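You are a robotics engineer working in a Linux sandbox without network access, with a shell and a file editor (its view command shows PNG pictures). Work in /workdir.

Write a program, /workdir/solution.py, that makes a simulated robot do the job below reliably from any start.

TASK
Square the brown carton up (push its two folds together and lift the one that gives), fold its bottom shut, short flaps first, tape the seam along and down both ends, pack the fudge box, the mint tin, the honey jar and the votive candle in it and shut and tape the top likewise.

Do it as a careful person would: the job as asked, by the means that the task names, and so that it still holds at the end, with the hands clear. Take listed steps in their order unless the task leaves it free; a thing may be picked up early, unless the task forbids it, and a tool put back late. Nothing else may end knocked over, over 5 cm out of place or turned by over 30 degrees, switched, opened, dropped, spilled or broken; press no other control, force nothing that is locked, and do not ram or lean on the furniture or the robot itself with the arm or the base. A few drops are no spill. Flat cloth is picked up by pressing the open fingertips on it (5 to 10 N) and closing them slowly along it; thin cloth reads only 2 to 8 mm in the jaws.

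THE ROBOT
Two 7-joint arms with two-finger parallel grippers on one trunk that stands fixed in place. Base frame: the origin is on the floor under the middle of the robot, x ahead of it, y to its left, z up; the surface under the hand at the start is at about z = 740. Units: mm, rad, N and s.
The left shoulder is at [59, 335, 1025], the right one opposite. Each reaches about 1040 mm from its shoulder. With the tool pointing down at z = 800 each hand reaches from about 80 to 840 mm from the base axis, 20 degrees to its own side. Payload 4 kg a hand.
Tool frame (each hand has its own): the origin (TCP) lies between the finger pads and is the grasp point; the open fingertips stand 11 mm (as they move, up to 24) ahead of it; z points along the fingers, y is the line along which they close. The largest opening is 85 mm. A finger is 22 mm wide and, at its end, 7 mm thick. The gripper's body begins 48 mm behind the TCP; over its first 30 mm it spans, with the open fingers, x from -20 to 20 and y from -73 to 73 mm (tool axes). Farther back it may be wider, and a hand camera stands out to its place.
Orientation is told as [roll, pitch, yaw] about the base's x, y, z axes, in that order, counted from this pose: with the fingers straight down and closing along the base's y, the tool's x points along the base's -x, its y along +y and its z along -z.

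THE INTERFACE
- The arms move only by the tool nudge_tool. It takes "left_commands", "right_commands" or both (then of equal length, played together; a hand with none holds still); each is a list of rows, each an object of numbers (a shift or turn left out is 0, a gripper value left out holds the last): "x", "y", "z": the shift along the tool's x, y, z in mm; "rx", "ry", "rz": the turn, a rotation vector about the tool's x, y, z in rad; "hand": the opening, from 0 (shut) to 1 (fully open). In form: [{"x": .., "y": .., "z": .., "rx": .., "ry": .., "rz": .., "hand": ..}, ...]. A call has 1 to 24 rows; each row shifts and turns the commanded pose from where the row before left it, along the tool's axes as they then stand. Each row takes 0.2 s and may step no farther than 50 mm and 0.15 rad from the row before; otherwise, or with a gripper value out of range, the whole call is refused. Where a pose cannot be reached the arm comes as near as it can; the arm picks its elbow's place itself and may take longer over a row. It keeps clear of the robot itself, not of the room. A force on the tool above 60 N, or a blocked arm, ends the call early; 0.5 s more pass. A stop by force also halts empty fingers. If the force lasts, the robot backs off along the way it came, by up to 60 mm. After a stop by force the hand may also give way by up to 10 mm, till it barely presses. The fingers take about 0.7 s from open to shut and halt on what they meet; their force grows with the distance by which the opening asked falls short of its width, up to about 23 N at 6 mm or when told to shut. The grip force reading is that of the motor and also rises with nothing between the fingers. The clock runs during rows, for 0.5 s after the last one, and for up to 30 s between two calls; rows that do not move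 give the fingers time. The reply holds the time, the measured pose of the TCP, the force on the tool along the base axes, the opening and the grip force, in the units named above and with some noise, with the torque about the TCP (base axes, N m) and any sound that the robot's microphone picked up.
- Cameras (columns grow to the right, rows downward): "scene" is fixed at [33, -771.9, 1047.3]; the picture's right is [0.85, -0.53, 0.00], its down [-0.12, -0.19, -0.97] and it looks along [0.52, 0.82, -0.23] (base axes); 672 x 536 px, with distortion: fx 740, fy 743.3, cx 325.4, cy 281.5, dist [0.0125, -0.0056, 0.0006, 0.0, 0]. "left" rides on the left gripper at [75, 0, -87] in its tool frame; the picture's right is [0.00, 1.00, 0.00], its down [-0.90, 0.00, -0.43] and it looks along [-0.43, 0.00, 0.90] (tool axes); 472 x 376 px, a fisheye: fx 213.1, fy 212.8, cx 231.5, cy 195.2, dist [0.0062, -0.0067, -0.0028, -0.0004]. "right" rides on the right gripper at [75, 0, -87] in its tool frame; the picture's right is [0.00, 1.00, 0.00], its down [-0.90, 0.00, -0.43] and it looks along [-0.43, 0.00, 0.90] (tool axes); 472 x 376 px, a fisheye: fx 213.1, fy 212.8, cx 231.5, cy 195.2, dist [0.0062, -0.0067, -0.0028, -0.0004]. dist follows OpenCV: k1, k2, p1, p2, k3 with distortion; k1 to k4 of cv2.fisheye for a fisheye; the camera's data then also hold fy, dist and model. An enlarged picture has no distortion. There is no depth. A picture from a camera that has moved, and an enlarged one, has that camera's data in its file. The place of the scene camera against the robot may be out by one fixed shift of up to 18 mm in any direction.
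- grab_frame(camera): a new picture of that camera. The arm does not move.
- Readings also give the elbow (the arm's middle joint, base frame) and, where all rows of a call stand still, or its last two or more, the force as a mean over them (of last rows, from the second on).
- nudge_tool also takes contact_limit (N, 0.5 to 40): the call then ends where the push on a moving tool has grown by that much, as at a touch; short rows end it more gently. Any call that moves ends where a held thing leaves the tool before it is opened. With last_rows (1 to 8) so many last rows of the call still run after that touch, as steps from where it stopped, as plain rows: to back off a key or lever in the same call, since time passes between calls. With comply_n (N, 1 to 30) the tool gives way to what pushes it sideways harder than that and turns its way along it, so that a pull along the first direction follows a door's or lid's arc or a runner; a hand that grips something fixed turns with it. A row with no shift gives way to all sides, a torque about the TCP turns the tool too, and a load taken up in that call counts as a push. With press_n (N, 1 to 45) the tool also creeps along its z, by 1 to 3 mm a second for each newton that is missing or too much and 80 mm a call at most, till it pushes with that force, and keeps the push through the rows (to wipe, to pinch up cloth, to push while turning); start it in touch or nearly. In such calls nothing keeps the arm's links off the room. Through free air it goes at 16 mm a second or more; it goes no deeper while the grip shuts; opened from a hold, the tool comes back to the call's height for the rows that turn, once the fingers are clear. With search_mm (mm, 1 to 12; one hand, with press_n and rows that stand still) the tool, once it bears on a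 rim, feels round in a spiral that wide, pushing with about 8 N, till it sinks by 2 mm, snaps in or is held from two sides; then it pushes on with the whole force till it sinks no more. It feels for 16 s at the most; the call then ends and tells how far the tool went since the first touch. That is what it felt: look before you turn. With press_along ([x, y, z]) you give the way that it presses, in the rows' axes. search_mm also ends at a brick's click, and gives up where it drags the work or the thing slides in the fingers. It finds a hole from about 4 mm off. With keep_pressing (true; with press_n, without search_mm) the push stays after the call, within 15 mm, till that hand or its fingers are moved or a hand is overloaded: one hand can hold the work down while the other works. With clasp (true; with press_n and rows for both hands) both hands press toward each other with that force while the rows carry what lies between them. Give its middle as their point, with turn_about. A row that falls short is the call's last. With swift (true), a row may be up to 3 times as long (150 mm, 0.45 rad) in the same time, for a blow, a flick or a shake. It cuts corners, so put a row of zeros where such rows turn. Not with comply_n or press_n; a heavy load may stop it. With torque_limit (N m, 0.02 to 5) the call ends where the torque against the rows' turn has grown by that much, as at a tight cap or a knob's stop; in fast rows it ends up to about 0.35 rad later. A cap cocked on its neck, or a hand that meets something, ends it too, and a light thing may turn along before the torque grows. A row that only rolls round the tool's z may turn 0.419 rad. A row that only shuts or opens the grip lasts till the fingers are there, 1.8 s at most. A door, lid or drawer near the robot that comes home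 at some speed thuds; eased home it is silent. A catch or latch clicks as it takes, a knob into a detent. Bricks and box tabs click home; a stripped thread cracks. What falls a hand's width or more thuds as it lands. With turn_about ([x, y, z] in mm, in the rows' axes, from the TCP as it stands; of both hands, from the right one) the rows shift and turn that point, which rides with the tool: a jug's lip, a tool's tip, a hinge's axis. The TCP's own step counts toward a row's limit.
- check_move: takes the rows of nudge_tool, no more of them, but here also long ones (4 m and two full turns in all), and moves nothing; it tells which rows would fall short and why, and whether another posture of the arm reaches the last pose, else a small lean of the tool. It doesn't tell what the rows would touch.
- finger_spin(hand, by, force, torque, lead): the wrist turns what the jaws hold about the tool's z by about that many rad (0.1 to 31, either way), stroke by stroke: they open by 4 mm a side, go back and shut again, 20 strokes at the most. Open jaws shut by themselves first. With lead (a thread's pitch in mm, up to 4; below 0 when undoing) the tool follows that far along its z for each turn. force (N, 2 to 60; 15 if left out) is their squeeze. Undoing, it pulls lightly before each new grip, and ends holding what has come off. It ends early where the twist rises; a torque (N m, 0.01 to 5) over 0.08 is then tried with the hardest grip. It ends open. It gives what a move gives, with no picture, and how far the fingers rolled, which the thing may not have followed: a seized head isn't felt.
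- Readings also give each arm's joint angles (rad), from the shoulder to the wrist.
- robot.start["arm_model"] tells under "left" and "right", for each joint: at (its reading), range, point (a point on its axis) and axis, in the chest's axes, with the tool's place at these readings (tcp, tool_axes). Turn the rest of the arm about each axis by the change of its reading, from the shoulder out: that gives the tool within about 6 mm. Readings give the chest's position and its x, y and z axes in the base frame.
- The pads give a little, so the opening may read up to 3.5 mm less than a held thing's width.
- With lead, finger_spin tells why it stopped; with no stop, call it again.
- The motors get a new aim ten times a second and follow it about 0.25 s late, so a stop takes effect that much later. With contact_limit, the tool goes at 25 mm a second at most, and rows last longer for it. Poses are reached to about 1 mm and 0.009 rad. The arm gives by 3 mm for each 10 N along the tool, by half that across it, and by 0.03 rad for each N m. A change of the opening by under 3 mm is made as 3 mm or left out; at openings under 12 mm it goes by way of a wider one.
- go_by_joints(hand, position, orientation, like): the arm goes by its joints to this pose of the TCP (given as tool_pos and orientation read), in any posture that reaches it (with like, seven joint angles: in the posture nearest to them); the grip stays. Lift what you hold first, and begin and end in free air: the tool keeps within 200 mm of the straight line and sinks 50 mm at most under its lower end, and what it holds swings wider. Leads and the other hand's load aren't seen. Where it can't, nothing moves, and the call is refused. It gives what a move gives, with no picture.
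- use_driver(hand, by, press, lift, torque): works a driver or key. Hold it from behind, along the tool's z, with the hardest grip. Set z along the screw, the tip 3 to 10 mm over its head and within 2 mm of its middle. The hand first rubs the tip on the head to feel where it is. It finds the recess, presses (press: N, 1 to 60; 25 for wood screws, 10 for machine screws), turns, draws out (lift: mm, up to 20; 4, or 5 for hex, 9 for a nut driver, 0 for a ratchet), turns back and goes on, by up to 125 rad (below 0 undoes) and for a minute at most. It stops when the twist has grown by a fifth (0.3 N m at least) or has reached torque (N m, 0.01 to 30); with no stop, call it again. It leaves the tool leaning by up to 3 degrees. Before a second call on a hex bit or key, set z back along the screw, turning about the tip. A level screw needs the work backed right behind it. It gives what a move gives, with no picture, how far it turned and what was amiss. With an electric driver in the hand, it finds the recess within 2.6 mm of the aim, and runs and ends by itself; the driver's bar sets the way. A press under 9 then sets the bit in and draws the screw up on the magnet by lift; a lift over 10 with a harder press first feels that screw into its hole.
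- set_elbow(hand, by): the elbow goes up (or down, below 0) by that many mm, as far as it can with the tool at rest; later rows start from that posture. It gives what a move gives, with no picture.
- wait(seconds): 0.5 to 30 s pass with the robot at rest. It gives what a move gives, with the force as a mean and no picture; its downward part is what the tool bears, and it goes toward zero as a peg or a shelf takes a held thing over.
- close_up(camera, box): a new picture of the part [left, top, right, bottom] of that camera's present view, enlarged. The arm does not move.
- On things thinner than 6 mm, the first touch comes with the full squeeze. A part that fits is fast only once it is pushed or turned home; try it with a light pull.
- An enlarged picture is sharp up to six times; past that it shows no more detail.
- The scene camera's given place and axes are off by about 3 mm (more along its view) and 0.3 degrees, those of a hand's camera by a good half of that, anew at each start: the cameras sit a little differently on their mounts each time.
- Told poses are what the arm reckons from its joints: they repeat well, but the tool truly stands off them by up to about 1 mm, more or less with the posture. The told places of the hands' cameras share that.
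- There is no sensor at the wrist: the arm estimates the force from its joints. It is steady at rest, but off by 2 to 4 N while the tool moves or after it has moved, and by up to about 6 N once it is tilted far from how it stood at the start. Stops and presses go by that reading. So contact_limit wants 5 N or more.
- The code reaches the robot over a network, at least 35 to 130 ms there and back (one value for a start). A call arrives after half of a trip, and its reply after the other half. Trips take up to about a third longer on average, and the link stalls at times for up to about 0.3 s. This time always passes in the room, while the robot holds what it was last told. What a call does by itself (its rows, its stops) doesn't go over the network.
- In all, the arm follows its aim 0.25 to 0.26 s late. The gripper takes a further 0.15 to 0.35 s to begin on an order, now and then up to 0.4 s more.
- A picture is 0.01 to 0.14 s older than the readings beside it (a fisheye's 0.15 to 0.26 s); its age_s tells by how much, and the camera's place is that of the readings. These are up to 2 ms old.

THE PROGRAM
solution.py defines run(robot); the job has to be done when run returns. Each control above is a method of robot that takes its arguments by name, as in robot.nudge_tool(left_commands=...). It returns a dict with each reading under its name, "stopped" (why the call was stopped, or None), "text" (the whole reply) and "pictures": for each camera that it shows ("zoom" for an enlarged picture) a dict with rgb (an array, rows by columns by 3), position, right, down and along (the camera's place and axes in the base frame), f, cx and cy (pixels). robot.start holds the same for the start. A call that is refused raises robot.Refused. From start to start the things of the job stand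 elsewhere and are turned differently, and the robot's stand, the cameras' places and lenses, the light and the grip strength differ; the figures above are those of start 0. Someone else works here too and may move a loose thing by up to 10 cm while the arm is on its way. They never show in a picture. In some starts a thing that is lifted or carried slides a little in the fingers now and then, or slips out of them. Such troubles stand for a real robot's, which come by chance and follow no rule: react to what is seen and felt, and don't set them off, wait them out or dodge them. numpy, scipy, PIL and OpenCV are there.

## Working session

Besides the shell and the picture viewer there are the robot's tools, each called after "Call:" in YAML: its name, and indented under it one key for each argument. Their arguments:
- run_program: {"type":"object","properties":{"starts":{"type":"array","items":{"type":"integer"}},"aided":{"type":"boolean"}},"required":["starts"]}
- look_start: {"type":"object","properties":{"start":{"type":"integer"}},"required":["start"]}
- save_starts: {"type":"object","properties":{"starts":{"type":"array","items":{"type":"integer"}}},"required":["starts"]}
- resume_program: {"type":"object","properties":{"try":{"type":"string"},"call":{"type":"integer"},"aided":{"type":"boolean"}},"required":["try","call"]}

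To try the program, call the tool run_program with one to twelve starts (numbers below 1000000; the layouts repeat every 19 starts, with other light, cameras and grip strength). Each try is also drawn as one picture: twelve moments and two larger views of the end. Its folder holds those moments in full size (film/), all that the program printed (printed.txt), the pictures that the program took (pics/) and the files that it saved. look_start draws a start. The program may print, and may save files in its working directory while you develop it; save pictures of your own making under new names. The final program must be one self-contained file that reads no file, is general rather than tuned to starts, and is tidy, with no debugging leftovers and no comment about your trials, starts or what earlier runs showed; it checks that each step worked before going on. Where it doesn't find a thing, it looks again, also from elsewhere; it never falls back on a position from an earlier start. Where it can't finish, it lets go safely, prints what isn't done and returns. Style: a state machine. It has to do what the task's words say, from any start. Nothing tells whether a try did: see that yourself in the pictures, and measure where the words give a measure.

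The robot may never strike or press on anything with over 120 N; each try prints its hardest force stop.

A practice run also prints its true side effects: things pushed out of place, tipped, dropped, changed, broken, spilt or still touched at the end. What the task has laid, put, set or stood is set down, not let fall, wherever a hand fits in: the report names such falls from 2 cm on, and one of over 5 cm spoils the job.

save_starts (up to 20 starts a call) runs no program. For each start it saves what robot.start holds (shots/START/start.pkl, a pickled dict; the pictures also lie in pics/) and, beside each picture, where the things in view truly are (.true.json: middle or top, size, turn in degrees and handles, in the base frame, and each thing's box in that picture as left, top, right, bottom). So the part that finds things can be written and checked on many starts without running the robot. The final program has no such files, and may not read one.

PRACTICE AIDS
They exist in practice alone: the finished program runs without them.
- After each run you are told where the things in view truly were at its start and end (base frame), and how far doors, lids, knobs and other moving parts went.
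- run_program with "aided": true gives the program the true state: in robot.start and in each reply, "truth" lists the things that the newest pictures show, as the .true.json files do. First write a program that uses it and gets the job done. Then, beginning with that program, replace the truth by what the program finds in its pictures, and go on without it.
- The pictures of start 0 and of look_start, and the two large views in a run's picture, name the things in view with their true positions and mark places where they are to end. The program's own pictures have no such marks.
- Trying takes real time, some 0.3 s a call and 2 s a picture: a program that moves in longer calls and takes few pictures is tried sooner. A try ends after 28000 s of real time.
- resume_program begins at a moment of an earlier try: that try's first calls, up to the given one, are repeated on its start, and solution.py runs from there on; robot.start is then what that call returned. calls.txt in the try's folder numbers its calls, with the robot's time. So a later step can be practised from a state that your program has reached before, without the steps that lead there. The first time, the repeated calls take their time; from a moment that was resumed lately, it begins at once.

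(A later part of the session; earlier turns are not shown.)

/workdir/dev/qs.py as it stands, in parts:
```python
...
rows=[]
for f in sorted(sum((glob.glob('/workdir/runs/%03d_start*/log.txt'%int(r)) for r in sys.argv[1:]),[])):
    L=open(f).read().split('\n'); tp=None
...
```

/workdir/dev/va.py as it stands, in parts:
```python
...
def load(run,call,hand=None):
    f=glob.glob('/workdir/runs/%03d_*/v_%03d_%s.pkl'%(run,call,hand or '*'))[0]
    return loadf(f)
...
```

Call:
run_program:
  starts: [167,168,169,170,171,172,173,174,175,176,177,178]

```text
start 167: the program ran to its end; ended at 660 s after 359 calls; force stops 0; side effects: none; picture: runs/089_start167/film.png
truly, at the start (base frame, mm): brown carton middle [485.0, -157.0, 742.0], turned -80.0 degrees; fudge box middle [581.0, 67.0, 755.0], turned 152.0 degrees; brown carton inside top [441.0, -165.0, 818.0], turned -80.0 degrees; mint tin middle [319.0, 51.0, 752.0], turned -99.0 degrees; honey jar middle [428.0, 45.0, 761.0], turned -162.0 degrees; votive candle middle [312.0, 131.0, 759.0], turned 59.0 degrees; brown carton back wall middle [511.0, -304.0, 751.0], turned to 178.0 degrees (shut 90.0, open 0.0); brown carton back bottom flap middle [424.0, -320.0, 751.0], turned to 0.0 degrees (shut 90.0, open 0.0); brown carton right bottom flap middle [434.0, -354.0, 744.0], turned to -0.0 degrees (shut 90.0, open 0.0); brown carton back top flap middle [599.0, -288.0, 751.0], turned to 0.0 degrees (shut 90.0, open 0.0); green tape gun middle [425.0, -534.0, 769.0], turned 15.0 degrees; brown carton front bottom flap middle [397.0, -172.0, 742.0], turned to 0.0 degrees (shut 90.0, open 0.0); brown carton left wall middle [478.0, -122.0, 748.0], turned to 2.0 degrees (shut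 90.0, open 0.0); brown carton front top flap middle [572.0, -141.0, 742.0], turned to 0.0 degrees (shut 90.0, open 0.0); brown carton left bottom flap middle [395.0, -137.0, 748.0], turned to 0.0 degrees (shut 90.0, open 0.0); brown carton left top flap middle [562.0, -107.0, 748.0], turned to 0.0 degrees (shut 90.0, open 0.0)
truly, at the end (base frame, mm): brown carton middle [510.0, -189.0, 792.0], turned -87.0 degrees; green tape gun middle [432.0, -534.0, 769.0], turned 13.0 degrees; brown carton left top flap middle [431.0, -123.0, 839.0], turned to 90.6 degrees (shut 90.0, open 0.0); brown carton right top flap middle [436.0, -270.0, 839.0], turned to 90.6 degrees (shut 90.0, open 0.0); brown carton left wall middle [427.0, -85.0, 792.0], turned to 87.5 degrees (shut 90.0, open 0.0); brown carton right wall middle [439.0, -308.0, 792.0], turned to 87.5 degrees (shut 90.0, open 0.0); brown carton back top flap middle [395.0, -202.0, 843.0], turned to 90.2 degrees (shut 90.0, open 0.0); brown carton front top flap middle [471.0, -191.0, 843.0], turned to 90.3 degrees (shut 90.0, open 0.0); brown carton back wall middle [357.0, -204.0, 792.0], turned to 92.5 degrees (shut 90.0, open 0.0)
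truly, parts that move: brown carton back wall turns from 90 (shut) to 0 (open) degrees: 178 at the start, 45 to 178 on the way, 92.5 at the end; brown carton back bottom flap turns from 90 (shut) to 0 (open) degrees: 0 at the start, 0 to 90.4 on the way, 90 at the end; brown carton right bottom flap turns from 90 (shut) to 0 (open) degrees: -0 at the start, -0 to 152.9 on the way, 89.7 at the end; brown carton back top flap turns from 90 (shut) to 0 (open) degrees: 0 at the start, 0 to 90.4 on the way, 90.2 at the end; brown carton front bottom flap turns from 90 (shut) to 0 (open) degrees: 0 at the start, 0 to 90.4 on the way, 90 at the end; brown carton left wall turns from 90 (shut) to 0 (open) degrees: 2 at the start, 2 to 135 on the way, 87.5 at the end; brown carton front top flap turns from 90 (shut) to 0 (open) degrees: 0 at the start, 0 to 90.4 on the way, 90.3 at the end; brown carton left bottom flap turns from 90 (shut) to 0 (open) degrees: 0 at the start, 0 to 151.4 on the way, 89.7 at the end
The carton is packed and taped.

start 168: the program ran to its end; ended at 731 s after 375 calls; force stops 0; side effects: none; picture: runs/089_start168/film.png
truly, at the start (base frame, mm): brown carton middle [445.0, -203.0, 742.0], turned -88.0 degrees; fudge box middle [530.0, 53.0, 755.0], turned -156.0 degrees; brown carton inside top [401.0, -205.0, 818.0], turned -88.0 degrees; mint tin middle [419.0, 113.0, 752.0], turned 61.0 degrees; honey jar middle [504.0, 241.0, 761.0], turned -96.0 degrees; votive candle middle [416.0, -24.0, 759.0], turned 36.0 degrees; brown carton back wall middle [451.0, -353.0, 751.0], turned to 178.0 degrees (shut 90.0, open 0.0); brown carton back top flap middle [540.0, -349.0, 751.0], turned to 0.0 degrees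 (shut 90.0, open 0.0); brown carton right wall middle [452.0, -388.0, 744.0], turned to 2.0 degrees (shut 90.0, open 0.0); brown carton right top flap middle [537.0, -385.0, 744.0], turned to -0.0 degrees (shut 90.0, open 0.0); brown carton back bottom flap middle [362.0, -356.0, 751.0], turned to 0.0 degrees (shut 90.0, open 0.0); brown carton right bottom flap middle [367.0, -391.0, 744.0], turned to -0.0 degrees (shut 90.0, open 0.0); green tape gun middle [464.0, -574.0, 769.0], turned -1.0 degrees; leaflet middle [706.0, -240.0, 873.0], turned -90.0 degrees; brown carton front top flap middle [534.0, -200.0, 742.0], turned to 0.0 degrees (shut 90.0, open 0.0); brown carton left wall middle [444.0, -168.0, 748.0], turned to 2.0 degrees (shut 90.0, open 0.0)
truly, at the end (base frame, mm): brown carton middle [500.0, -223.0, 792.0], turned -88.0 degrees; green tape gun middle [470.0, -572.0, 769.0], turned -1.0 degrees; brown carton left top flap middle [423.0, -155.0, 838.0], turned to 91.2 degrees (shut 90.0, open 0.0); brown carton right top flap middle [424.0, -302.0, 839.0], turned to 90.7 degrees (shut 90.0, open 0.0); brown carton left wall middle [420.0, -117.0, 792.0], turned to 87.4 degrees (shut 90.0, open 0.0); brown carton right wall middle [427.0, -340.0, 792.0], turned to 87.4 degrees (shut 90.0, open 0.0); brown carton back top flap middle [385.0, -233.0, 843.0], turned to 90.2 degrees (shut 90.0, open 0.0); brown carton front top flap middle [462.0, -224.0, 843.0], turned to 90.3 degrees (shut 90.0, open 0.0)
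truly, parts that move: brown carton back wall turns from 90 (shut) to 0 (open) degrees: 178 at the start, 45 to 178 on the way, 92.6 at the end; brown carton back top flap turns from 90 (shut) to 0 (open) degrees: 0 at the start, 0 to 90.4 on the way, 90.2 at the end; brown carton right wall turns from 90 (shut) to 0 (open) degrees: 2 at the start, 2 to 135 on the way, 87.4 at the end; brown carton right top flap turns from 90 (shut) to 0 (open) degrees: -0 at the start, -0 to 150.6 on the way, 90.7 at the end; brown carton back bottom flap turns from 90 (shut) to 0 (open) degrees: 0 at the start, 0 to 90.4 on the way, 90 at the end; brown carton right bottom flap turns from 90 (shut) to 0 (open) degrees: -0 at the start, -0 to 151.8 on the way, 89.7 at the end; brown carton front top flap turns from 90 (shut) to 0 (open) degrees: 0 at the start, 0 to 90.3 on the way, 90.3 at the end; brown carton left wall turns from 90 (shut) to 0 (open) degrees: 2 at the start, 2 to 135 on the way, 87.4 at the end
The carton is packed and taped.

start 169: the program ran to its end; ended at 749 s after 390 calls; force stops 0; side effects: none; picture: runs/089_start169/film.png
truly, at the start (base frame, mm): brown carton middle [444.0, -214.0, 742.0], turned -93.0 degrees; fudge box middle [352.0, 119.0, 755.0], turned -146.0 degrees; brown carton inside top [400.0, -211.0, 818.0], turned -93.0 degrees; mint tin middle [416.0, -1.0, 752.0], turned -93.0 degrees; honey jar middle [381.0, 242.0, 761.0], turned 90.0 degrees; votive candle middle [523.0, 44.0, 759.0], turned 50.0 degrees; brown carton back wall middle [435.0, -364.0, 751.0], turned to 178.0 degrees (shut 90.0, open 0.0); brown carton back top flap middle [524.0, -369.0, 751.0], turned to 0.0 degrees (shut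 90.0, open 0.0); brown carton left wall middle [446.0, -179.0, 748.0], turned to 2.0 degrees (shut 90.0, open 0.0); brown carton front top flap middle [533.0, -219.0, 742.0], turned to 0.0 degrees (shut 90.0, open 0.0); brown carton left top flap middle [531.0, -184.0, 748.0], turned to 0.0 degrees (shut 90.0, open 0.0); brown carton back bottom flap middle [347.0, -358.0, 751.0], turned to 0.0 degrees (shut 90.0, open 0.0); brown carton front bottom flap middle [356.0, -209.0, 742.0], turned to 0.0 degrees (shut 90.0, open 0.0); brown carton left bottom flap middle [362.0, -174.0, 748.0], turned to 0.0 degrees (shut 90.0, open 0.0); green tape gun middle [446.0, -563.0, 769.0], turned 19.0 degrees; leaflet middle [766.0, -133.0, 873.0], turned -71.0 degrees
truly, at the end (base frame, mm): brown carton middle [516.0, -202.0, 792.0], turned -89.0 degrees; green tape gun middle [452.0, -565.0, 769.0], turned 19.0 degrees; brown carton right top flap middle [439.0, -280.0, 839.0], turned to 90.7 degrees (shut 90.0, open 0.0); brown carton right wall middle [441.0, -319.0, 792.0], turned to 87.5 degrees (shut 90.0, open 0.0); brown carton left top flap middle [439.0, -133.0, 837.0], turned to 93.1 degrees (shut 90.0, open 0.0); brown carton left wall middle [437.0, -95.0, 792.0], turned to 87.5 degrees (shut 90.0, open 0.0); brown carton back top flap middle [400.0, -211.0, 843.0], turned to 90.2 degrees (shut 90.0, open 0.0); brown carton front top flap middle [477.0, -203.0, 843.0], turned to 90.4 degrees (shut 90.0, open 0.0); brown carton back wall middle [362.0, -211.0, 792.0], turned to 92.5 degrees (shut 90.0, open 0.0)
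truly, parts that move: brown carton back wall turns from 90 (shut) to 0 (open) degrees: 178 at the start, 45 to 178 on the way, 92.5 at the end; brown carton back top flap turns from 90 (shut) to 0 (open) degrees: 0 at the start, 0 to 90.4 on the way, 90.2 at the end; brown carton left wall turns from 90 (shut) to 0 (open) degrees: 2 at the start, 2 to 135 on the way, 87.5 at the end; brown carton front top flap turns from 90 (shut) to 0 (open) degrees: 0 at the start, 0 to 90.4 on the way, 90.4 at the end; brown carton left top flap turns from 90 (shut) to 0 (open) degrees: 0 at the start, 0 to 154.6 on the way, 93.1 at the end; brown carton back bottom flap turns from 90 (shut) to 0 (open) degrees: 0 at the start, 0 to 90.4 on the way, 90 at the end; brown carton front bottom flap turns from 90 (shut) to 0 (open) degrees: 0 at the start, 0 to 90.4 on the way, 90 at the end; brown carton left bottom flap turns from 90 (shut) to 0 (open) degrees: 0 at the start, 0 to 151.7 on the way, 89.7 at the end
pack (top): the mint tin has been moved
The carton is packed and taped.

start 170: the program ran to its end; ended at 721 s after 390 calls; force stops 0; side effects: none; picture: runs/089_start170/film.png
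truly, at the start (base frame, mm): brown carton middle [426.0, -175.0, 742.0], turned -100.0 degrees; fudge box middle [563.0, 183.0, 755.0], turned -95.0 degrees; brown carton inside top [382.0, -167.0, 818.0], turned -100.0 degrees; mint tin middle [288.0, 199.0, 752.0], turned -7.0 degrees; honey jar middle [516.0, 86.0, 761.0], turned 23.0 degrees; votive candle middle [509.0, -9.0, 759.0], turned 11.0 degrees; brown carton back top flap middle [488.0, -338.0, 751.0], turned to 0.0 degrees (shut 90.0, open 0.0); brown carton back wall middle [400.0, -323.0, 751.0], turned to 178.0 degrees (shut 90.0, open 0.0); green tape gun middle [389.0, -541.0, 769.0], turned 10.0 degrees; brown carton front top flap middle [513.0, -190.0, 742.0], turned to 0.0 degrees (shut 90.0, open 0.0); brown carton back bottom flap middle [313.0, -308.0, 751.0], turned to 0.0 degrees (shut 90.0, open 0.0); leaflet middle [729.0, -200.0, 873.0], turned -90.0 degrees; brown carton left top flap middle [515.0, -155.0, 748.0], turned to 0.0 degrees (shut 90.0, open 0.0); brown carton left wall middle [432.0, -140.0, 748.0], turned to 2.0 degrees (shut 90.0, open 0.0); brown carton front bottom flap middle [338.0, -160.0, 742.0], turned to 0.0 degrees (shut 90.0, open 0.0); brown carton left bottom flap middle [348.0, -126.0, 748.0], turned to 0.0 degrees (shut 90.0, open 0.0)
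truly, at the end (base frame, mm): brown carton middle [521.0, -202.0, 792.0], turned -88.0 degrees; green tape gun middle [391.0, -543.0, 769.0], turned 10.0 degrees; brown carton right top flap middle [446.0, -282.0, 839.0], turned to 90.3 degrees (shut 90.0, open 0.0); brown carton left top flap middle [443.0, -134.0, 838.0], turned to 91.4 degrees (shut 90.0, open 0.0); brown carton left wall middle [440.0, -96.0, 792.0], turned to 87.5 degrees (shut 90.0, open 0.0); brown carton right wall middle [449.0, -320.0, 792.0], turned to 87.5 degrees (shut 90.0, open 0.0); brown carton back top flap middle [406.0, -213.0, 843.0], turned to 90.2 degrees (shut 90.0, open 0.0); brown carton front top flap middle [483.0, -203.0, 843.0], turned to 90.3 degrees (shut 90.0, open 0.0); brown carton back wall middle [368.0, -214.0, 792.0], turned to 92.5 degrees (shut 90.0, open 0.0)
truly, parts that move: brown carton back top flap turns from 90 (shut) to 0 (open) degrees: 0 at the start, 0 to 90.3 on the way, 90.2 at the end; brown carton back wall turns from 90 (shut) to 0 (open) degrees: 178 at the start, 45 to 178 on the way, 92.5 at the end; brown carton front top flap turns from 90 (shut) to 0 (open) degrees: 0 at the start, 0 to 90.3 on the way, 90.3 at the end; brown carton back bottom flap turns from 90 (shut) to 0 (open) degrees: 0 at the start, 0 to 90.4 on the way, 90 at the end; brown carton left top flap turns from 90 (shut) to 0 (open) degrees: 0 at the start, 0 to 151.9 on the way, 91.4 at the end; brown carton left wall turns from 90 (shut) to 0 (open) degrees: 2 at the start, 2 to 135 on the way, 87.5 at the end; brown carton front bottom flap turns from 90 (shut) to 0 (open) degrees: 0 at the start, 0 to 90.4 on the way, 90 at the end; brown carton left bottom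 flap turns from 90 (shut) to 0 (open) degrees: 0 at the start, 0 to 151.3 on the way, 89.7 at the end
pack (top): the mint tin has been moved
The carton is packed and taped.

start 171: the program ran to its end; ended at 712 s after 364 calls; force stops 0; side effects: none; picture: runs/089_start171/film.png
truly, at the start (base frame, mm): brown carton middle [431.0, -118.0, 742.0], turned -86.0 degrees; fudge box middle [535.0, 70.0, 755.0], turned -25.0 degrees; brown carton inside top [386.0, -121.0, 818.0], turned -86.0 degrees; mint tin middle [408.0, 101.0, 752.0], turned 139.0 degrees; honey jar middle [459.0, 184.0, 761.0], turned -97.0 degrees; votive candle middle [539.0, 174.0, 759.0], turned -90.0 degrees; brown carton back top flap middle [530.0, -261.0, 751.0], turned to 0.0 degrees (shut 90.0, open 0.0); brown carton right top flap middle [529.0, -297.0, 744.0], turned to -0.0 degrees (shut 90.0, open 0.0); brown carton back wall middle [442.0, -268.0, 751.0], turned to 178.0 degrees (shut 90.0, open 0.0); brown carton right wall middle [444.0, -303.0, 744.0], turned to 2.0 degrees (shut 90.0, open 0.0); brown carton back bottom flap middle [353.0, -274.0, 751.0], turned to 0.0 degrees (shut 90.0, open 0.0); brown carton right bottom flap middle [359.0, -309.0, 744.0], turned to -0.0 degrees (shut 90.0, open 0.0); brown carton front top flap middle [519.0, -112.0, 742.0], turned to 0.0 degrees (shut 90.0, open 0.0); brown carton left top flap middle [513.0, -77.0, 748.0], turned to 0.0 degrees (shut 90.0, open 0.0); green tape gun middle [527.0, -513.0, 769.0], turned 36.0 degrees; brown carton left wall middle [428.0, -83.0, 748.0], turned to 2.0 degrees (shut 90.0, open 0.0)
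truly, at the end (base frame, mm): brown carton middle [520.0, -191.0, 792.0], turned -88.0 degrees; green tape gun middle [530.0, -510.0, 769.0], turned 36.0 degrees; brown carton right top flap middle [445.0, -271.0, 839.0], turned to 90.7 degrees (shut 90.0, open 0.0); brown carton left top flap middle [441.0, -124.0, 838.0], turned to 92.2 degrees (shut 90.0, open 0.0); brown carton left wall middle [438.0, -86.0, 792.0], turned to 87.4 degrees (shut 90.0, open 0.0); brown carton right wall middle [448.0, -309.0, 792.0], turned to 87.4 degrees (shut 90.0, open 0.0); brown carton back top flap middle [405.0, -202.0, 843.0], turned to 90.2 degrees (shut 90.0, open 0.0); brown carton front top flap middle [481.0, -193.0, 843.0], turned to 90.4 degrees (shut 90.0, open 0.0); brown carton back wall middle [366.0, -204.0, 792.0], turned to 92.6 degrees (shut 90.0, open 0.0)
truly, parts that move: brown carton back top flap turns from 90 (shut) to 0 (open) degrees: 0 at the start, 0 to 90.4 on the way, 90.2 at the end; brown carton right top flap turns from 90 (shut) to 0 (open) degrees: -0 at the start, -0 to 150.6 on the way, 90.7 at the end; brown carton back wall turns from 90 (shut) to 0 (open) degrees: 178 at the start, 45 to 178 on the way, 92.6 at the end; brown carton right wall turns from 90 (shut) to 0 (open) degrees: 2 at the start, 2 to 135 on the way, 87.4 at the end; brown carton back bottom flap turns from 90 (shut) to 0 (open) degrees: 0 at the start, 0 to 90.4 on the way, 90 at the end; brown carton right bottom flap turns from 90 (shut) to 0 (open) degrees: -0 at the start, -0 to 151.5 on the way, 89.7 at the end; brown carton front top flap turns from 90 (shut) to 0 (open) degrees: 0 at the start, 0 to 90.4 on the way, 90.4 at the end; brown carton left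 top flap turns from 90 (shut) to 0 (open) degrees: 0 at the start, 0 to 153.2 on the way, 92.2 at the end
The carton is packed and taped.

start 172: the program ran to its end; ended at 723 s after 381 calls; force stops 0; side effects: none; picture: runs/089_start172/film.png
truly, at the start (base frame, mm): brown carton middle [387.0, -66.0, 742.0], turned -114.0 degrees; fudge box middle [497.0, 124.0, 755.0], turned 94.0 degrees; brown carton inside top [347.0, -48.0, 818.0], turned -114.0 degrees; mint tin middle [487.0, 236.0, 752.0], turned 107.0 degrees; honey jar middle [610.0, 76.0, 761.0], turned 104.0 degrees; votive candle middle [394.0, 161.0, 759.0], turned -100.0 degrees; brown carton back top flap middle [408.0, -239.0, 751.0], turned to 0.0 degrees (shut 90.0, open 0.0); brown carton back wall middle [326.0, -203.0, 751.0], turned to 178.0 degrees (shut 90.0, open 0.0); brown carton front top flap middle [469.0, -102.0, 742.0], turned to 0.0 degrees (shut 90.0, open 0.0); brown carton left top flap middle [479.0, -69.0, 748.0], turned to 0.0 degrees (shut 90.0, open 0.0); brown carton left wall middle [402.0, -34.0, 748.0], turned to 2.0 degrees (shut 90.0, open 0.0); brown carton back bottom flap middle [245.0, -167.0, 751.0], turned to 0.0 degrees (shut 90.0, open 0.0); brown carton left bottom flap middle [324.0, 0.0, 748.0], turned to 0.0 degrees (shut 90.0, open 0.0); brown carton front bottom flap middle [306.0, -30.0, 742.0], turned to 0.0 degrees (shut 90.0, open 0.0); leaflet middle [761.0, -134.0, 873.0], turned -90.0 degrees; marker pen middle [820.0, 350.0, 749.0], turned -58.0 degrees
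truly, at the end (base frame, mm): brown carton middle [524.0, -194.0, 792.0], turned -90.0 degrees; green tape gun middle [429.0, -522.0, 769.0], turned 8.0 degrees; brown carton right top flap middle [446.0, -271.0, 839.0], turned to 90.5 degrees (shut 90.0, open 0.0); brown carton right wall middle [447.0, -309.0, 792.0], turned to 87.4 degrees (shut 90.0, open 0.0); brown carton left top flap middle [448.0, -124.0, 838.0], turned to 91.9 degrees (shut 90.0, open 0.0); brown carton left wall middle [446.0, -85.0, 792.0], turned to 87.4 degrees (shut 90.0, open 0.0); brown carton back top flap middle [408.0, -201.0, 843.0], turned to 90.2 degrees (shut 90.0, open 0.0); brown carton front top flap middle [485.0, -194.0, 843.0], turned to 90.4 degrees (shut 90.0, open 0.0); brown carton back wall middle [370.0, -201.0, 792.0], turned to 92.6 degrees (shut 90.0, open 0.0)
truly, parts that move: brown carton back top flap turns from 90 (shut) to 0 (open) degrees: 0 at the start, 0 to 90.3 on the way, 90.2 at the end; brown carton back wall turns from 90 (shut) to 0 (open) degrees: 178 at the start, 45 to 178 on the way, 92.6 at the end; brown carton front top flap turns from 90 (shut) to 0 (open) degrees: 0 at the start, 0 to 90.4 on the way, 90.4 at the end; brown carton left top flap turns from 90 (shut) to 0 (open) degrees: 0 at the start, 0 to 152.9 on the way, 91.9 at the end; brown carton left wall turns from 90 (shut) to 0 (open) degrees: 2 at the start, 2 to 135 on the way, 87.4 at the end; brown carton back bottom flap turns from 90 (shut) to 0 (open) degrees: 0 at the start, 0 to 90.4 on the way, 90 at the end; brown carton left bottom flap turns from 90 (shut) to 0 (open) degrees: 0 at the start, 0 to 151.2 on the way, 89.7 at the end; brown carton front bottom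 flap turns from 90 (shut) to 0 (open) degrees: 0 at the start, 0 to 90.5 on the way, 90 at the end
The carton is packed and taped.

start 173: the program ran to its end; ended at 782 s after 414 calls; force stops 0; side effects: none; picture: runs/089_start173/film.png
truly, at the start (base frame, mm): brown carton middle [543.0, -250.0, 742.0], turned -78.0 degrees; fudge box middle [636.0, 8.0, 755.0], turned -19.0 degrees; brown carton inside top [499.0, -259.0, 818.0], turned -78.0 degrees; mint tin middle [429.0, 150.0, 752.0], turned -139.0 degrees; honey jar middle [517.0, -81.0, 761.0], turned -180.0 degrees; votive candle middle [418.0, -17.0, 759.0], turned 120.0 degrees; brown carton right bottom flap middle [498.0, -449.0, 744.0], turned to -0.0 degrees (shut 90.0, open 0.0); brown carton back bottom flap middle [487.0, -415.0, 751.0], turned to 0.0 degrees (shut 90.0, open 0.0); brown carton right wall middle [581.0, -431.0, 744.0], turned to 2.0 degrees (shut 90.0, open 0.0); brown carton back wall middle [574.0, -397.0, 751.0], turned to 178.0 degrees (shut 90.0, open 0.0); green tape gun middle [466.0, -649.0, 769.0], turned -3.0 degrees; brown carton right top flap middle [664.0, -414.0, 744.0], turned to -0.0 degrees (shut 90.0, open 0.0); brown carton back top flap middle [661.0, -378.0, 751.0], turned to 0.0 degrees (shut 90.0, open 0.0); brown carton front bottom flap middle [456.0, -269.0, 742.0], turned to 0.0 degrees (shut 90.0, open 0.0); brown carton left bottom flap middle [453.0, -233.0, 748.0], turned to 0.0 degrees (shut 90.0, open 0.0); brown carton left wall middle [536.0, -216.0, 748.0], turned to 2.0 degrees (shut 90.0, open 0.0)
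truly, at the end (base frame, mm): brown carton middle [496.0, -275.0, 792.0], turned -90.0 degrees; green tape gun middle [477.0, -651.0, 769.0], turned -3.0 degrees; brown carton right top flap middle [418.0, -352.0, 839.0], turned to 90.6 degrees (shut 90.0, open 0.0); brown carton right wall middle [419.0, -390.0, 792.0], turned to 87.4 degrees (shut 90.0, open 0.0); brown carton left top flap middle [421.0, -204.0, 838.0], turned to 92.2 degrees (shut 90.0, open 0.0); brown carton left wall middle [419.0, -166.0, 792.0], turned to 87.4 degrees (shut 90.0, open 0.0); brown carton back top flap middle [381.0, -281.0, 843.0], turned to 90.2 degrees (shut 90.0, open 0.0); brown carton front top flap middle [458.0, -275.0, 843.0], turned to 90.4 degrees (shut 90.0, open 0.0); brown carton back wall middle [342.0, -282.0, 792.0], turned to 92.6 degrees (shut 90.0, open 0.0)
truly, parts that move: brown carton right bottom flap turns from 90 (shut) to 0 (open) degrees: -0 at the start, -0 to 153.2 on the way, 89.7 at the end; brown carton back bottom flap turns from 90 (shut) to 0 (open) degrees: 0 at the start, 0 to 90.4 on the way, 90 at the end; brown carton right wall turns from 90 (shut) to 0 (open) degrees: 2 at the start, 2 to 135 on the way, 87.4 at the end; brown carton back wall turns from 90 (shut) to 0 (open) degrees: 178 at the start, 45 to 178 on the way, 92.6 at the end; brown carton right top flap turns from 90 (shut) to 0 (open) degrees: -0 at the start, -0 to 150.5 on the way, 90.6 at the end; brown carton back top flap turns from 90 (shut) to 0 (open) degrees: 0 at the start, 0 to 90.3 on the way, 90.2 at the end; brown carton front bottom flap turns from 90 (shut) to 0 (open) degrees: 0 at the start, 0 to 90.3 on the way, 90 at the end; brown carton left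 bottom flap turns from 90 (shut) to 0 (open) degrees: 0 at the start, 0 to 151.3 on the way, 89.7 at the end
tape (bottom): the tape gun slipped out of the right hand
pack (top): the votive candle slipped out of the right hand
The carton is packed and taped.

start 174: the program ran to its end; ended at 761 s after 407 calls; force stops 0; side effects: none; picture: runs/089_start174/film.png
truly, at the start (base frame, mm): brown carton middle [392.0, -100.0, 742.0], turned -86.0 degrees; fudge box middle [490.0, 198.0, 755.0], turned 110.0 degrees; brown carton inside top [348.0, -103.0, 818.0], turned -86.0 degrees; mint tin middle [384.0, 156.0, 752.0], turned -149.0 degrees; honey jar middle [376.0, 245.0, 761.0], turned 41.0 degrees; votive candle middle [620.0, 64.0, 759.0], turned -145.0 degrees; brown carton back top flap middle [492.0, -242.0, 751.0], turned to 0.0 degrees (shut 90.0, open 0.0); brown carton front top flap middle [481.0, -93.0, 742.0], turned to 0.0 degrees (shut 90.0, open 0.0); brown carton back wall middle [403.0, -249.0, 751.0], turned to 178.0 degrees (shut 90.0, open 0.0); brown carton left top flap middle [474.0, -58.0, 748.0], turned to 0.0 degrees (shut 90.0, open 0.0); brown carton left wall middle [389.0, -64.0, 748.0], turned to 2.0 degrees (shut 90.0, open 0.0); brown carton back bottom flap middle [315.0, -256.0, 751.0], turned to 0.0 degrees (shut 90.0, open 0.0); brown carton front bottom flap middle [303.0, -106.0, 742.0], turned to 0.0 degrees (shut 90.0, open 0.0); brown carton left bottom flap middle [305.0, -71.0, 748.0], turned to 0.0 degrees (shut 90.0, open 0.0); leaflet middle [817.0, -114.0, 873.0], turned -91.0 degrees; green tape gun middle [556.0, -507.0, 769.0], turned 3.0 degrees
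truly, at the end (base frame, mm): brown carton middle [528.0, -192.0, 792.0], turned -90.0 degrees; green tape gun middle [562.0, -510.0, 769.0], turned 4.0 degrees; brown carton right top flap middle [450.0, -269.0, 839.0], turned to 90.6 degrees (shut 90.0, open 0.0); brown carton right wall middle [452.0, -307.0, 792.0], turned to 87.5 degrees (shut 90.0, open 0.0); brown carton left top flap middle [453.0, -122.0, 837.0], turned to 92.5 degrees (shut 90.0, open 0.0); brown carton left wall middle [451.0, -84.0, 792.0], turned to 87.5 degrees (shut 90.0, open 0.0); brown carton back top flap middle [413.0, -199.0, 843.0], turned to 90.2 degrees (shut 90.0, open 0.0); brown carton front top flap middle [490.0, -192.0, 843.0], turned to 90.4 degrees (shut 90.0, open 0.0); brown carton back wall middle [375.0, -199.0, 792.0], turned to 92.5 degrees (shut 90.0, open 0.0)
truly, parts that move: brown carton back top flap turns from 90 (shut) to 0 (open) degrees: 0 at the start, 0 to 90.4 on the way, 90.2 at the end; brown carton front top flap turns from 90 (shut) to 0 (open) degrees: 0 at the start, -0.6 to 90.4 on the way, 90.4 at the end; brown carton back wall turns from 90 (shut) to 0 (open) degrees: 178 at the start, 45 to 178 on the way, 92.5 at the end; brown carton left top flap turns from 90 (shut) to 0 (open) degrees: 0 at the start, 0 to 153.7 on the way, 92.5 at the end; brown carton left wall turns from 90 (shut) to 0 (open) degrees: 2 at the start, 2 to 135 on the way, 87.5 at the end; brown carton back bottom flap turns from 90 (shut) to 0 (open) degrees: 0 at the start, 0 to 90.4 on the way, 90 at the end; brown carton front bottom flap turns from 90 (shut) to 0 (open) degrees: 0 at the start, 0 to 90.4 on the way, 90 at the end; brown carton left bottom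 flap turns from 90 (shut) to 0 (open) degrees: 0 at the start, 0 to 151.9 on the way, 89.7 at the end
tape (bottom): the tape gun slipped out of the right hand
The carton is packed and taped.

start 175: the program ran to its end; ended at 796 s after 389 calls; force stops 0; side effects: none; picture: runs/089_start175/film.png
truly, at the start (base frame, mm): brown carton middle [374.0, -35.0, 742.0], turned -92.0 degrees; fudge box middle [603.0, 212.0, 755.0], turned 156.0 degrees; brown carton inside top [330.0, -34.0, 818.0], turned -92.0 degrees; mint tin middle [361.0, 169.0, 752.0], turned -12.0 degrees; honey jar middle [269.0, 194.0, 761.0], turned -107.0 degrees; votive candle middle [381.0, 281.0, 759.0], turned 18.0 degrees; leaflet middle [671.0, -88.0, 873.0], turned -92.0 degrees; brown carton front top flap middle [463.0, -38.0, 742.0], turned to 0.0 degrees (shut 90.0, open 0.0); brown carton back top flap middle [458.0, -188.0, 751.0], turned to 0.0 degrees (shut 90.0, open 0.0); brown carton left top flap middle [460.0, -3.0, 748.0], turned to 0.0 degrees (shut 90.0, open 0.0); brown carton back wall middle [369.0, -185.0, 751.0], turned to 178.0 degrees (shut 90.0, open 0.0); brown carton left wall middle [375.0, 0.0, 748.0], turned to 2.0 degrees (shut 90.0, open 0.0); brown carton left bottom flap middle [291.0, 3.0, 748.0], turned to 0.0 degrees (shut 90.0, open 0.0); brown carton front bottom flap middle [286.0, -32.0, 742.0], turned to 0.0 degrees (shut 90.0, open 0.0); brown carton back bottom flap middle [281.0, -182.0, 751.0], turned to 0.0 degrees (shut 90.0, open 0.0); marker pen middle [820.0, 400.0, 749.0], turned -58.0 degrees
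truly, at the end (base frame, mm): brown carton middle [472.0, -156.0, 792.0], turned -90.0 degrees; green tape gun middle [420.0, -402.0, 769.0], turned -4.0 degrees; brown carton right top flap middle [394.0, -233.0, 839.0], turned to 90.7 degrees (shut 90.0, open 0.0); brown carton left top flap middle [396.0, -86.0, 838.0], turned to 91.7 degrees (shut 90.0, open 0.0); brown carton right wall middle [395.0, -271.0, 792.0], turned to 87.4 degrees (shut 90.0, open 0.0); brown carton left wall middle [394.0, -47.0, 792.0], turned to 87.4 degrees (shut 90.0, open 0.0); brown carton back top flap middle [356.0, -163.0, 843.0], turned to 90.2 degrees (shut 90.0, open 0.0); brown carton front top flap middle [434.0, -156.0, 843.0], turned to 90.3 degrees (shut 90.0, open 0.0)
truly, parts that move: brown carton front top flap turns from 90 (shut) to 0 (open) degrees: 0 at the start, -0.7 to 90.4 on the way, 90.3 at the end; brown carton back top flap turns from 90 (shut) to 0 (open) degrees: 0 at the start, 0 to 90.4 on the way, 90.2 at the end; brown carton left top flap turns from 90 (shut) to 0 (open) degrees: 0 at the start, 0 to 152.5 on the way, 91.7 at the end; brown carton back wall turns from 90 (shut) to 0 (open) degrees: 178 at the start, 45 to 178 on the way, 92.6 at the end; brown carton left wall turns from 90 (shut) to 0 (open) degrees: 2 at the start, 2 to 135 on the way, 87.4 at the end; brown carton left bottom flap turns from 90 (shut) to 0 (open) degrees: 0 at the start, 0 to 152.1 on the way, 89.7 at the end; brown carton front bottom flap turns from 90 (shut) to 0 (open) degrees: 0 at the start, 0 to 90.4 on the way, 90 at the end; brown carton back bottom flap turns from 90 (shut) to 0 (open) degrees: 0 at the start, 0 to 90.4 on the way, 90 at the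 end
The carton is packed and taped.

start 176: the program ran to its end; ended at 734 s after 375 calls; force stops 0; side effects: none; picture: runs/089_start176/film.png
truly, at the start (base frame, mm): brown carton middle [417.0, -267.0, 742.0], turned -86.0 degrees; fudge box middle [464.0, -42.0, 755.0], turned 66.0 degrees; brown carton inside top [372.0, -270.0, 818.0], turned -86.0 degrees; mint tin middle [452.0, 122.0, 752.0], turned -136.0 degrees; honey jar middle [294.0, -90.0, 761.0], turned 102.0 degrees; votive candle middle [295.0, 16.0, 759.0], turned 15.0 degrees; brown carton left wall middle [414.0, -232.0, 748.0], turned to 2.0 degrees (shut 90.0, open 0.0); brown carton back wall middle [427.0, -417.0, 751.0], turned to 178.0 degrees (shut 90.0, open 0.0); brown carton left bottom flap middle [329.0, -238.0, 748.0], turned to 0.0 degrees (shut 90.0, open 0.0); brown carton right wall middle [430.0, -452.0, 744.0], turned to 2.0 degrees (shut 90.0, open 0.0); brown carton back bottom flap middle [339.0, -423.0, 751.0], turned to 0.0 degrees (shut 90.0, open 0.0); brown carton right bottom flap middle [345.0, -458.0, 744.0], turned to -0.0 degrees (shut 90.0, open 0.0); brown carton left top flap middle [499.0, -226.0, 748.0], turned to 0.0 degrees (shut 90.0, open 0.0); brown carton back top flap middle [516.0, -410.0, 751.0], turned to 0.0 degrees (shut 90.0, open 0.0); brown carton right top flap middle [514.0, -446.0, 744.0], turned to -0.0 degrees (shut 90.0, open 0.0); green tape gun middle [454.0, -636.0, 769.0], turned 5.0 degrees
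truly, at the end (base frame, mm): brown carton middle [541.0, -245.0, 792.0], turned -91.0 degrees; green tape gun middle [469.0, -631.0, 769.0], turned 5.0 degrees; brown carton right top flap middle [462.0, -321.0, 839.0], turned to 90.7 degrees (shut 90.0, open 0.0); brown carton left top flap middle [468.0, -173.0, 838.0], turned to 91.3 degrees (shut 90.0, open 0.0); brown carton right wall middle [462.0, -359.0, 792.0], turned to 87.4 degrees (shut 90.0, open 0.0); brown carton left wall middle [467.0, -135.0, 792.0], turned to 87.4 degrees (shut 90.0, open 0.0); brown carton back top flap middle [426.0, -250.0, 843.0], turned to 90.2 degrees (shut 90.0, open 0.0); brown carton front top flap middle [503.0, -245.0, 843.0], turned to 90.3 degrees (shut 90.0, open 0.0)
truly, parts that move: brown carton left wall turns from 90 (shut) to 0 (open) degrees: 2 at the start, 2 to 135 on the way, 87.4 at the end; brown carton back wall turns from 90 (shut) to 0 (open) degrees: 178 at the start, 45 to 178 on the way, 92.6 at the end; brown carton left bottom flap turns from 90 (shut) to 0 (open) degrees: 0 at the start, 0 to 149.1 on the way, 89.7 at the end; brown carton right wall turns from 90 (shut) to 0 (open) degrees: 2 at the start, 2 to 135 on the way, 87.4 at the end; brown carton back bottom flap turns from 90 (shut) to 0 (open) degrees: 0 at the start, 0 to 90.4 on the way, 90 at the end; brown carton right bottom flap turns from 90 (shut) to 0 (open) degrees: -0 at the start, -0 to 154.5 on the way, 89.7 at the end; brown carton left top flap turns from 90 (shut) to 0 (open) degrees: 0 at the start, 0 to 151.7 on the way, 91.3 at the end; brown carton back top flap turns from 90 (shut) to 0 (open) degrees: 0 at the start, 0 to 90.4 on the way, 90.2 at the end
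The carton is packed and taped.

start 177: the program ran to its end; ended at 706 s after 372 calls; force stops 0; side effects: none; picture: runs/089_start177/film.png
truly, at the start (base frame, mm): brown carton middle [435.0, -125.0, 742.0], turned -90.0 degrees; fudge box middle [465.0, 105.0, 755.0], turned -111.0 degrees; brown carton inside top [390.0, -125.0, 818.0], turned -90.0 degrees; mint tin middle [608.0, -8.0, 752.0], turned -43.0 degrees; honey jar middle [637.0, 164.0, 761.0], turned -59.0 degrees; votive candle middle [367.0, 227.0, 759.0], turned -26.0 degrees; brown carton back top flap middle [524.0, -275.0, 751.0], turned to 0.0 degrees (shut 90.0, open 0.0); brown carton back wall middle [435.0, -275.0, 751.0], turned to 178.0 degrees (shut 90.0, open 0.0); brown carton front top flap middle [524.0, -125.0, 742.0], turned to 0.0 degrees (shut 90.0, open 0.0); brown carton back bottom flap middle [346.0, -275.0, 751.0], turned to 0.0 degrees (shut 90.0, open 0.0); brown carton left top flap middle [520.0, -90.0, 748.0], turned to 0.0 degrees (shut 90.0, open 0.0); brown carton left wall middle [435.0, -90.0, 748.0], turned to 2.0 degrees (shut 90.0, open 0.0); brown carton front bottom flap middle [346.0, -125.0, 742.0], turned to 0.0 degrees (shut 90.0, open 0.0); brown carton left bottom flap middle [350.0, -90.0, 748.0], turned to 0.0 degrees (shut 90.0, open 0.0); leaflet middle [779.0, -200.0, 873.0], turned -90.0 degrees; green tape gun middle [439.0, -541.0, 769.0], turned 10.0 degrees
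truly, at the end (base frame, mm): brown carton middle [527.0, -193.0, 792.0], turned -90.0 degrees; green tape gun middle [442.0, -543.0, 769.0], turned 10.0 degrees; brown carton right top flap middle [448.0, -270.0, 839.0], turned to 90.7 degrees (shut 90.0, open 0.0); brown carton right wall middle [450.0, -308.0, 792.0], turned to 87.5 degrees (shut 90.0, open 0.0); brown carton left top flap middle [451.0, -122.0, 837.0], turned to 93.0 degrees (shut 90.0, open 0.0); brown carton left wall middle [450.0, -84.0, 792.0], turned to 87.4 degrees (shut 90.0, open 0.0); brown carton back top flap middle [411.0, -199.0, 843.0], turned to 90.2 degrees (shut 90.0, open 0.0); brown carton front top flap middle [488.0, -193.0, 843.0], turned to 90.4 degrees (shut 90.0, open 0.0); brown carton back wall middle [373.0, -199.0, 792.0], turned to 92.5 degrees (shut 90.0, open 0.0)
truly, parts that move: brown carton back top flap turns from 90 (shut) to 0 (open) degrees: 0 at the start, 0 to 90.4 on the way, 90.2 at the end; brown carton back wall turns from 90 (shut) to 0 (open) degrees: 178 at the start, 45 to 178 on the way, 92.5 at the end; brown carton front top flap turns from 90 (shut) to 0 (open) degrees: 0 at the start, -0.6 to 90.4 on the way, 90.4 at the end; brown carton back bottom flap turns from 90 (shut) to 0 (open) degrees: 0 at the start, 0 to 90.4 on the way, 90 at the end; brown carton left top flap turns from 90 (shut) to 0 (open) degrees: 0 at the start, 0 to 154.4 on the way, 93 at the end; brown carton left wall turns from 90 (shut) to 0 (open) degrees: 2 at the start, 2 to 135 on the way, 87.4 at the end; brown carton front bottom flap turns from 90 (shut) to 0 (open) degrees: 0 at the start, 0 to 90.4 on the way, 90 at the end; brown carton left bottom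 flap turns from 90 (shut) to 0 (open) degrees: 0 at the start, 0 to 152.5 on the way, 89.7 at the end
pack (top): the honey jar has been moved
The carton is packed and taped.

start 178: the program ran to its end; ended at 729 s after 378 calls; force stops 0; side effects: none; picture: runs/089_start178/film.png
truly, at the start (base frame, mm): brown carton middle [502.0, -146.0, 742.0], turned -113.0 degrees; fudge box middle [540.0, 170.0, 755.0], turned 110.0 degrees; brown carton inside top [461.0, -129.0, 818.0], turned -113.0 degrees; mint tin middle [455.0, 71.0, 752.0], turned -73.0 degrees; honey jar middle [565.0, 45.0, 761.0], turned 3.0 degrees; votive candle middle [656.0, 103.0, 759.0], turned 38.0 degrees; brown carton back wall middle [444.0, -284.0, 751.0], turned to 178.0 degrees (shut 90.0, open 0.0); brown carton back top flap middle [525.0, -319.0, 751.0], turned to 0.0 degrees (shut 90.0, open 0.0); brown carton back bottom flap middle [362.0, -249.0, 751.0], turned to 0.0 degrees (shut 90.0, open 0.0); brown carton front top flap middle [584.0, -181.0, 742.0], turned to 0.0 degrees (shut 90.0, open 0.0); brown carton left wall middle [516.0, -114.0, 748.0], turned to 2.0 degrees (shut 90.0, open 0.0); brown carton left top flap middle [594.0, -147.0, 748.0], turned to 0.0 degrees (shut 90.0, open 0.0); brown carton front bottom flap middle [421.0, -111.0, 742.0], turned to 0.0 degrees (shut 90.0, open 0.0); brown carton left bottom flap middle [438.0, -81.0, 748.0], turned to 0.0 degrees (shut 90.0, open 0.0); leaflet middle [854.0, -205.0, 873.0], turned -88.0 degrees
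truly, at the end (base frame, mm): brown carton middle [524.0, -193.0, 792.0], turned -89.0 degrees; brown carton right top flap middle [447.0, -271.0, 839.0], turned to 90.7 degrees (shut 90.0, open 0.0); brown carton left top flap middle [447.0, -124.0, 837.0], turned to 92.9 degrees (shut 90.0, open 0.0); brown carton right wall middle [449.0, -309.0, 792.0], turned to 87.4 degrees (shut 90.0, open 0.0); green tape gun middle [559.0, -679.0, 769.0], turned 28.0 degrees; brown carton left wall middle [445.0, -86.0, 792.0], turned to 87.4 degrees (shut 90.0, open 0.0); brown carton back top flap middle [408.0, -202.0, 843.0], turned to 90.2 degrees (shut 90.0, open 0.0); brown carton front top flap middle [485.0, -194.0, 843.0], turned to 90.4 degrees (shut 90.0, open 0.0); brown carton back wall middle [370.0, -202.0, 792.0], turned to 92.6 degrees (shut 90.0, open 0.0)
truly, parts that move: brown carton back wall turns from 90 (shut) to 0 (open) degrees: 178 at the start, 45 to 178 on the way, 92.6 at the end; brown carton back top flap turns from 90 (shut) to 0 (open) degrees: 0 at the start, 0 to 90.3 on the way, 90.2 at the end; brown carton back bottom flap turns from 90 (shut) to 0 (open) degrees: 0 at the start, 0 to 90.4 on the way, 90 at the end; brown carton front top flap turns from 90 (shut) to 0 (open) degrees: 0 at the start, 0 to 90.4 on the way, 90.4 at the end; brown carton left wall turns from 90 (shut) to 0 (open) degrees: 2 at the start, 2 to 135 on the way, 87.4 at the end; brown carton left top flap turns from 90 (shut) to 0 (open) degrees: 0 at the start, 0 to 154.5 on the way, 92.9 at the end; brown carton front bottom flap turns from 90 (shut) to 0 (open) degrees: 0 at the start, 0 to 90.4 on the way, 90 at the end; brown carton left bottom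 flap turns from 90 (shut) to 0 (open) degrees: 0 at the start, 0 to 152.4 on the way, 89.7 at the end
The carton is packed and taped.
```

```bash
cd /workdir; ls runs/089_start173; ls runs/089_start173/pics | head -8; ls runs/089_start173/pics | wc -l; ls runs/089_start173/film; cat runs/089_start173/printed.txt; cat dev/pp.py; cat runs/089_start173/pics/$(ls runs/089_start173/pics | grep json | sed -n 8p); tail -30 runs/089_start173/calls.txt | cut -c1-160
```

```text
calls.txt
film
film.png
pics
printed.txt
solution.py
000_left.json
000_left.png
000_right.json
000_right.png
000_scene.json
000_scene.png
004_left.json
004_left.png
160
00_0s.png
01_43s.png
02_69s.png
03_105s.png
04_131s.png
05_197s.png
06_248s.png
07_348s.png
08_433s.png
09_592s.png
10_699s.png
11_782s.png
tape (bottom): the tape gun slipped out of the right hand
pack (top): the votive candle slipped out of the right hand
The carton is packed and taped.
import sys,glob,cv2,numpy as np
# pp.py run start name... (pics of a run) -> pics/m.png
r,k=sys.argv[1:3]; d=glob.glob('/workdir/runs/%03d_start%s'%(int(r),k))[0]; ims=[]
for a in sys.argv[3:]:
    f=glob.glob(d+'/pics/%03d_%s*.png'%(int(a.rstrip('lr')),a[-1] if a[-1] in 'lr' else ''))[0]
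    im=cv2.imread(f)[:,30:-30].copy(); cv2.putText(im,f.split('/')[-1][:-4],(5,15),0,0.5,(0,255,255),1); ims.append(im)
while len(ims)%3 and len(ims)>3: ims.append(0*ims[0])
cv2.imwrite('/workdir/pics/m.png',np.vstack([np.hstack(ims[i:i+3]) for i in range(0,len(ims),3)]))
{"position": [478.9, -45.9, 863.7], "right": [0.9779, 0.2091, -0.0017], "down": [0.1828, -0.8509, 0.4925], "along": [0.1015, -0.4819, -0.8703], "f": 213.1, "cx": 231.5, "cy": 195.2, "fy": 212.8, "dist": [0.0062, -0.0067, -0.0028, -0.0004], "model": "fisheye", "age_s": 0.175}385 725.1 s nudge_tool
386 727.9 s set_elbow
387 728.8 s set_elbow
388 731.8 s nudge_tool
389 734.0 s set_elbow
390 735.8 s set_elbow
391 738.4 s nudge_tool
392 740.6 s nudge_tool
393 742.0 s nudge_tool
394 744.7 s nudge_tool
395 745.9 s nudge_tool
396 748.7 s nudge_tool
397 749.8 s nudge_tool
398 751.8 s nudge_tool
399 757.6 s nudge_tool
400 759.6 s nudge_tool
401 763.2 s nudge_tool
402 764.7 s nudge_tool
403 765.8 s wait
404 767.9 s nudge_tool
405 773.2 s nudge_tool
406 774.4 s wait
407 774.5 s grab_frame
408 775.7 s wait
409 775.9 s grab_frame
410 778.5 s nudge_tool
411 779.6 s wait
412 779.7 s grab_frame
413 779.9 s grab_frame
414 782.0 s nudge_tool
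```

```bash
cd /workdir; cat > dev/chk.py <<'E'
import sys,glob,json,cv2,numpy as np
# chk.py RUN -> pics/m.png (goods in the open carton), pics/m2.png (tape on the ends)
rows=[];tp=[]
for d in sorted(glob.glob('/workdir/runs/%03d_start*'%int(sys.argv[1]))):
    k=d.split('start')[1]
    P=[(f[:-5],json.load(open(f))['position']) for f in sorted(glob.glob(d+'/pics/*_[lr]*.json'))]
    def im(f,box,s):
        a=cv2.imread(f+'.png')[box[1]:box[3],box[0]:box[2]]; a=cv2.resize(a,None,fx=s,fy=s,interpolation=cv2.INTER_AREA).copy(); return a
    f=[f for f,p in P if f.endswith('right') and abs(p[2]-1127.5)<3][-1]
    a=im(f,(110,10,354,200),1.25); cv2.putText(a,k,(4,16),0,.6,(0,255,255),2); rows.append(a)
    r=[]
    for z in(1090,1016):
        pr=[(a,b) for (a,p),(b,q) in zip(P,P[1:]) if a.endswith('left') and b.endswith('right') and abs(p[2]-z)<3 and abs(q[2]-z)<3 and abs(p[1]-q[1]-540)<15][-1]
        r+=[im(pr[0],(280,30,440,220),.95),im(pr[1],(24,30,184,220),.95)]
    a=np.hstack(r); cv2.putText(a,k+' bottom',(4,16),0,.5,(0,255,255),1); cv2.putText(a,'top',(310,16),0,.5,(0,255,255),1); tp.append(np.pad(a,((1,1),(3,3),(0,0))))
def grid(L,n):
    while len(L)%n: L.append(0*L[0])
    return np.vstack([np.hstack(L[i:i+n]) for i in range(0,len(L),n)])
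cv2.imwrite('/workdir/pics/m.png',grid(rows,4)); cv2.imwrite('/workdir/pics/m2.png',grid(tp,2))
E
python3 dev/chk.py 89
```

```text
(no output)
```

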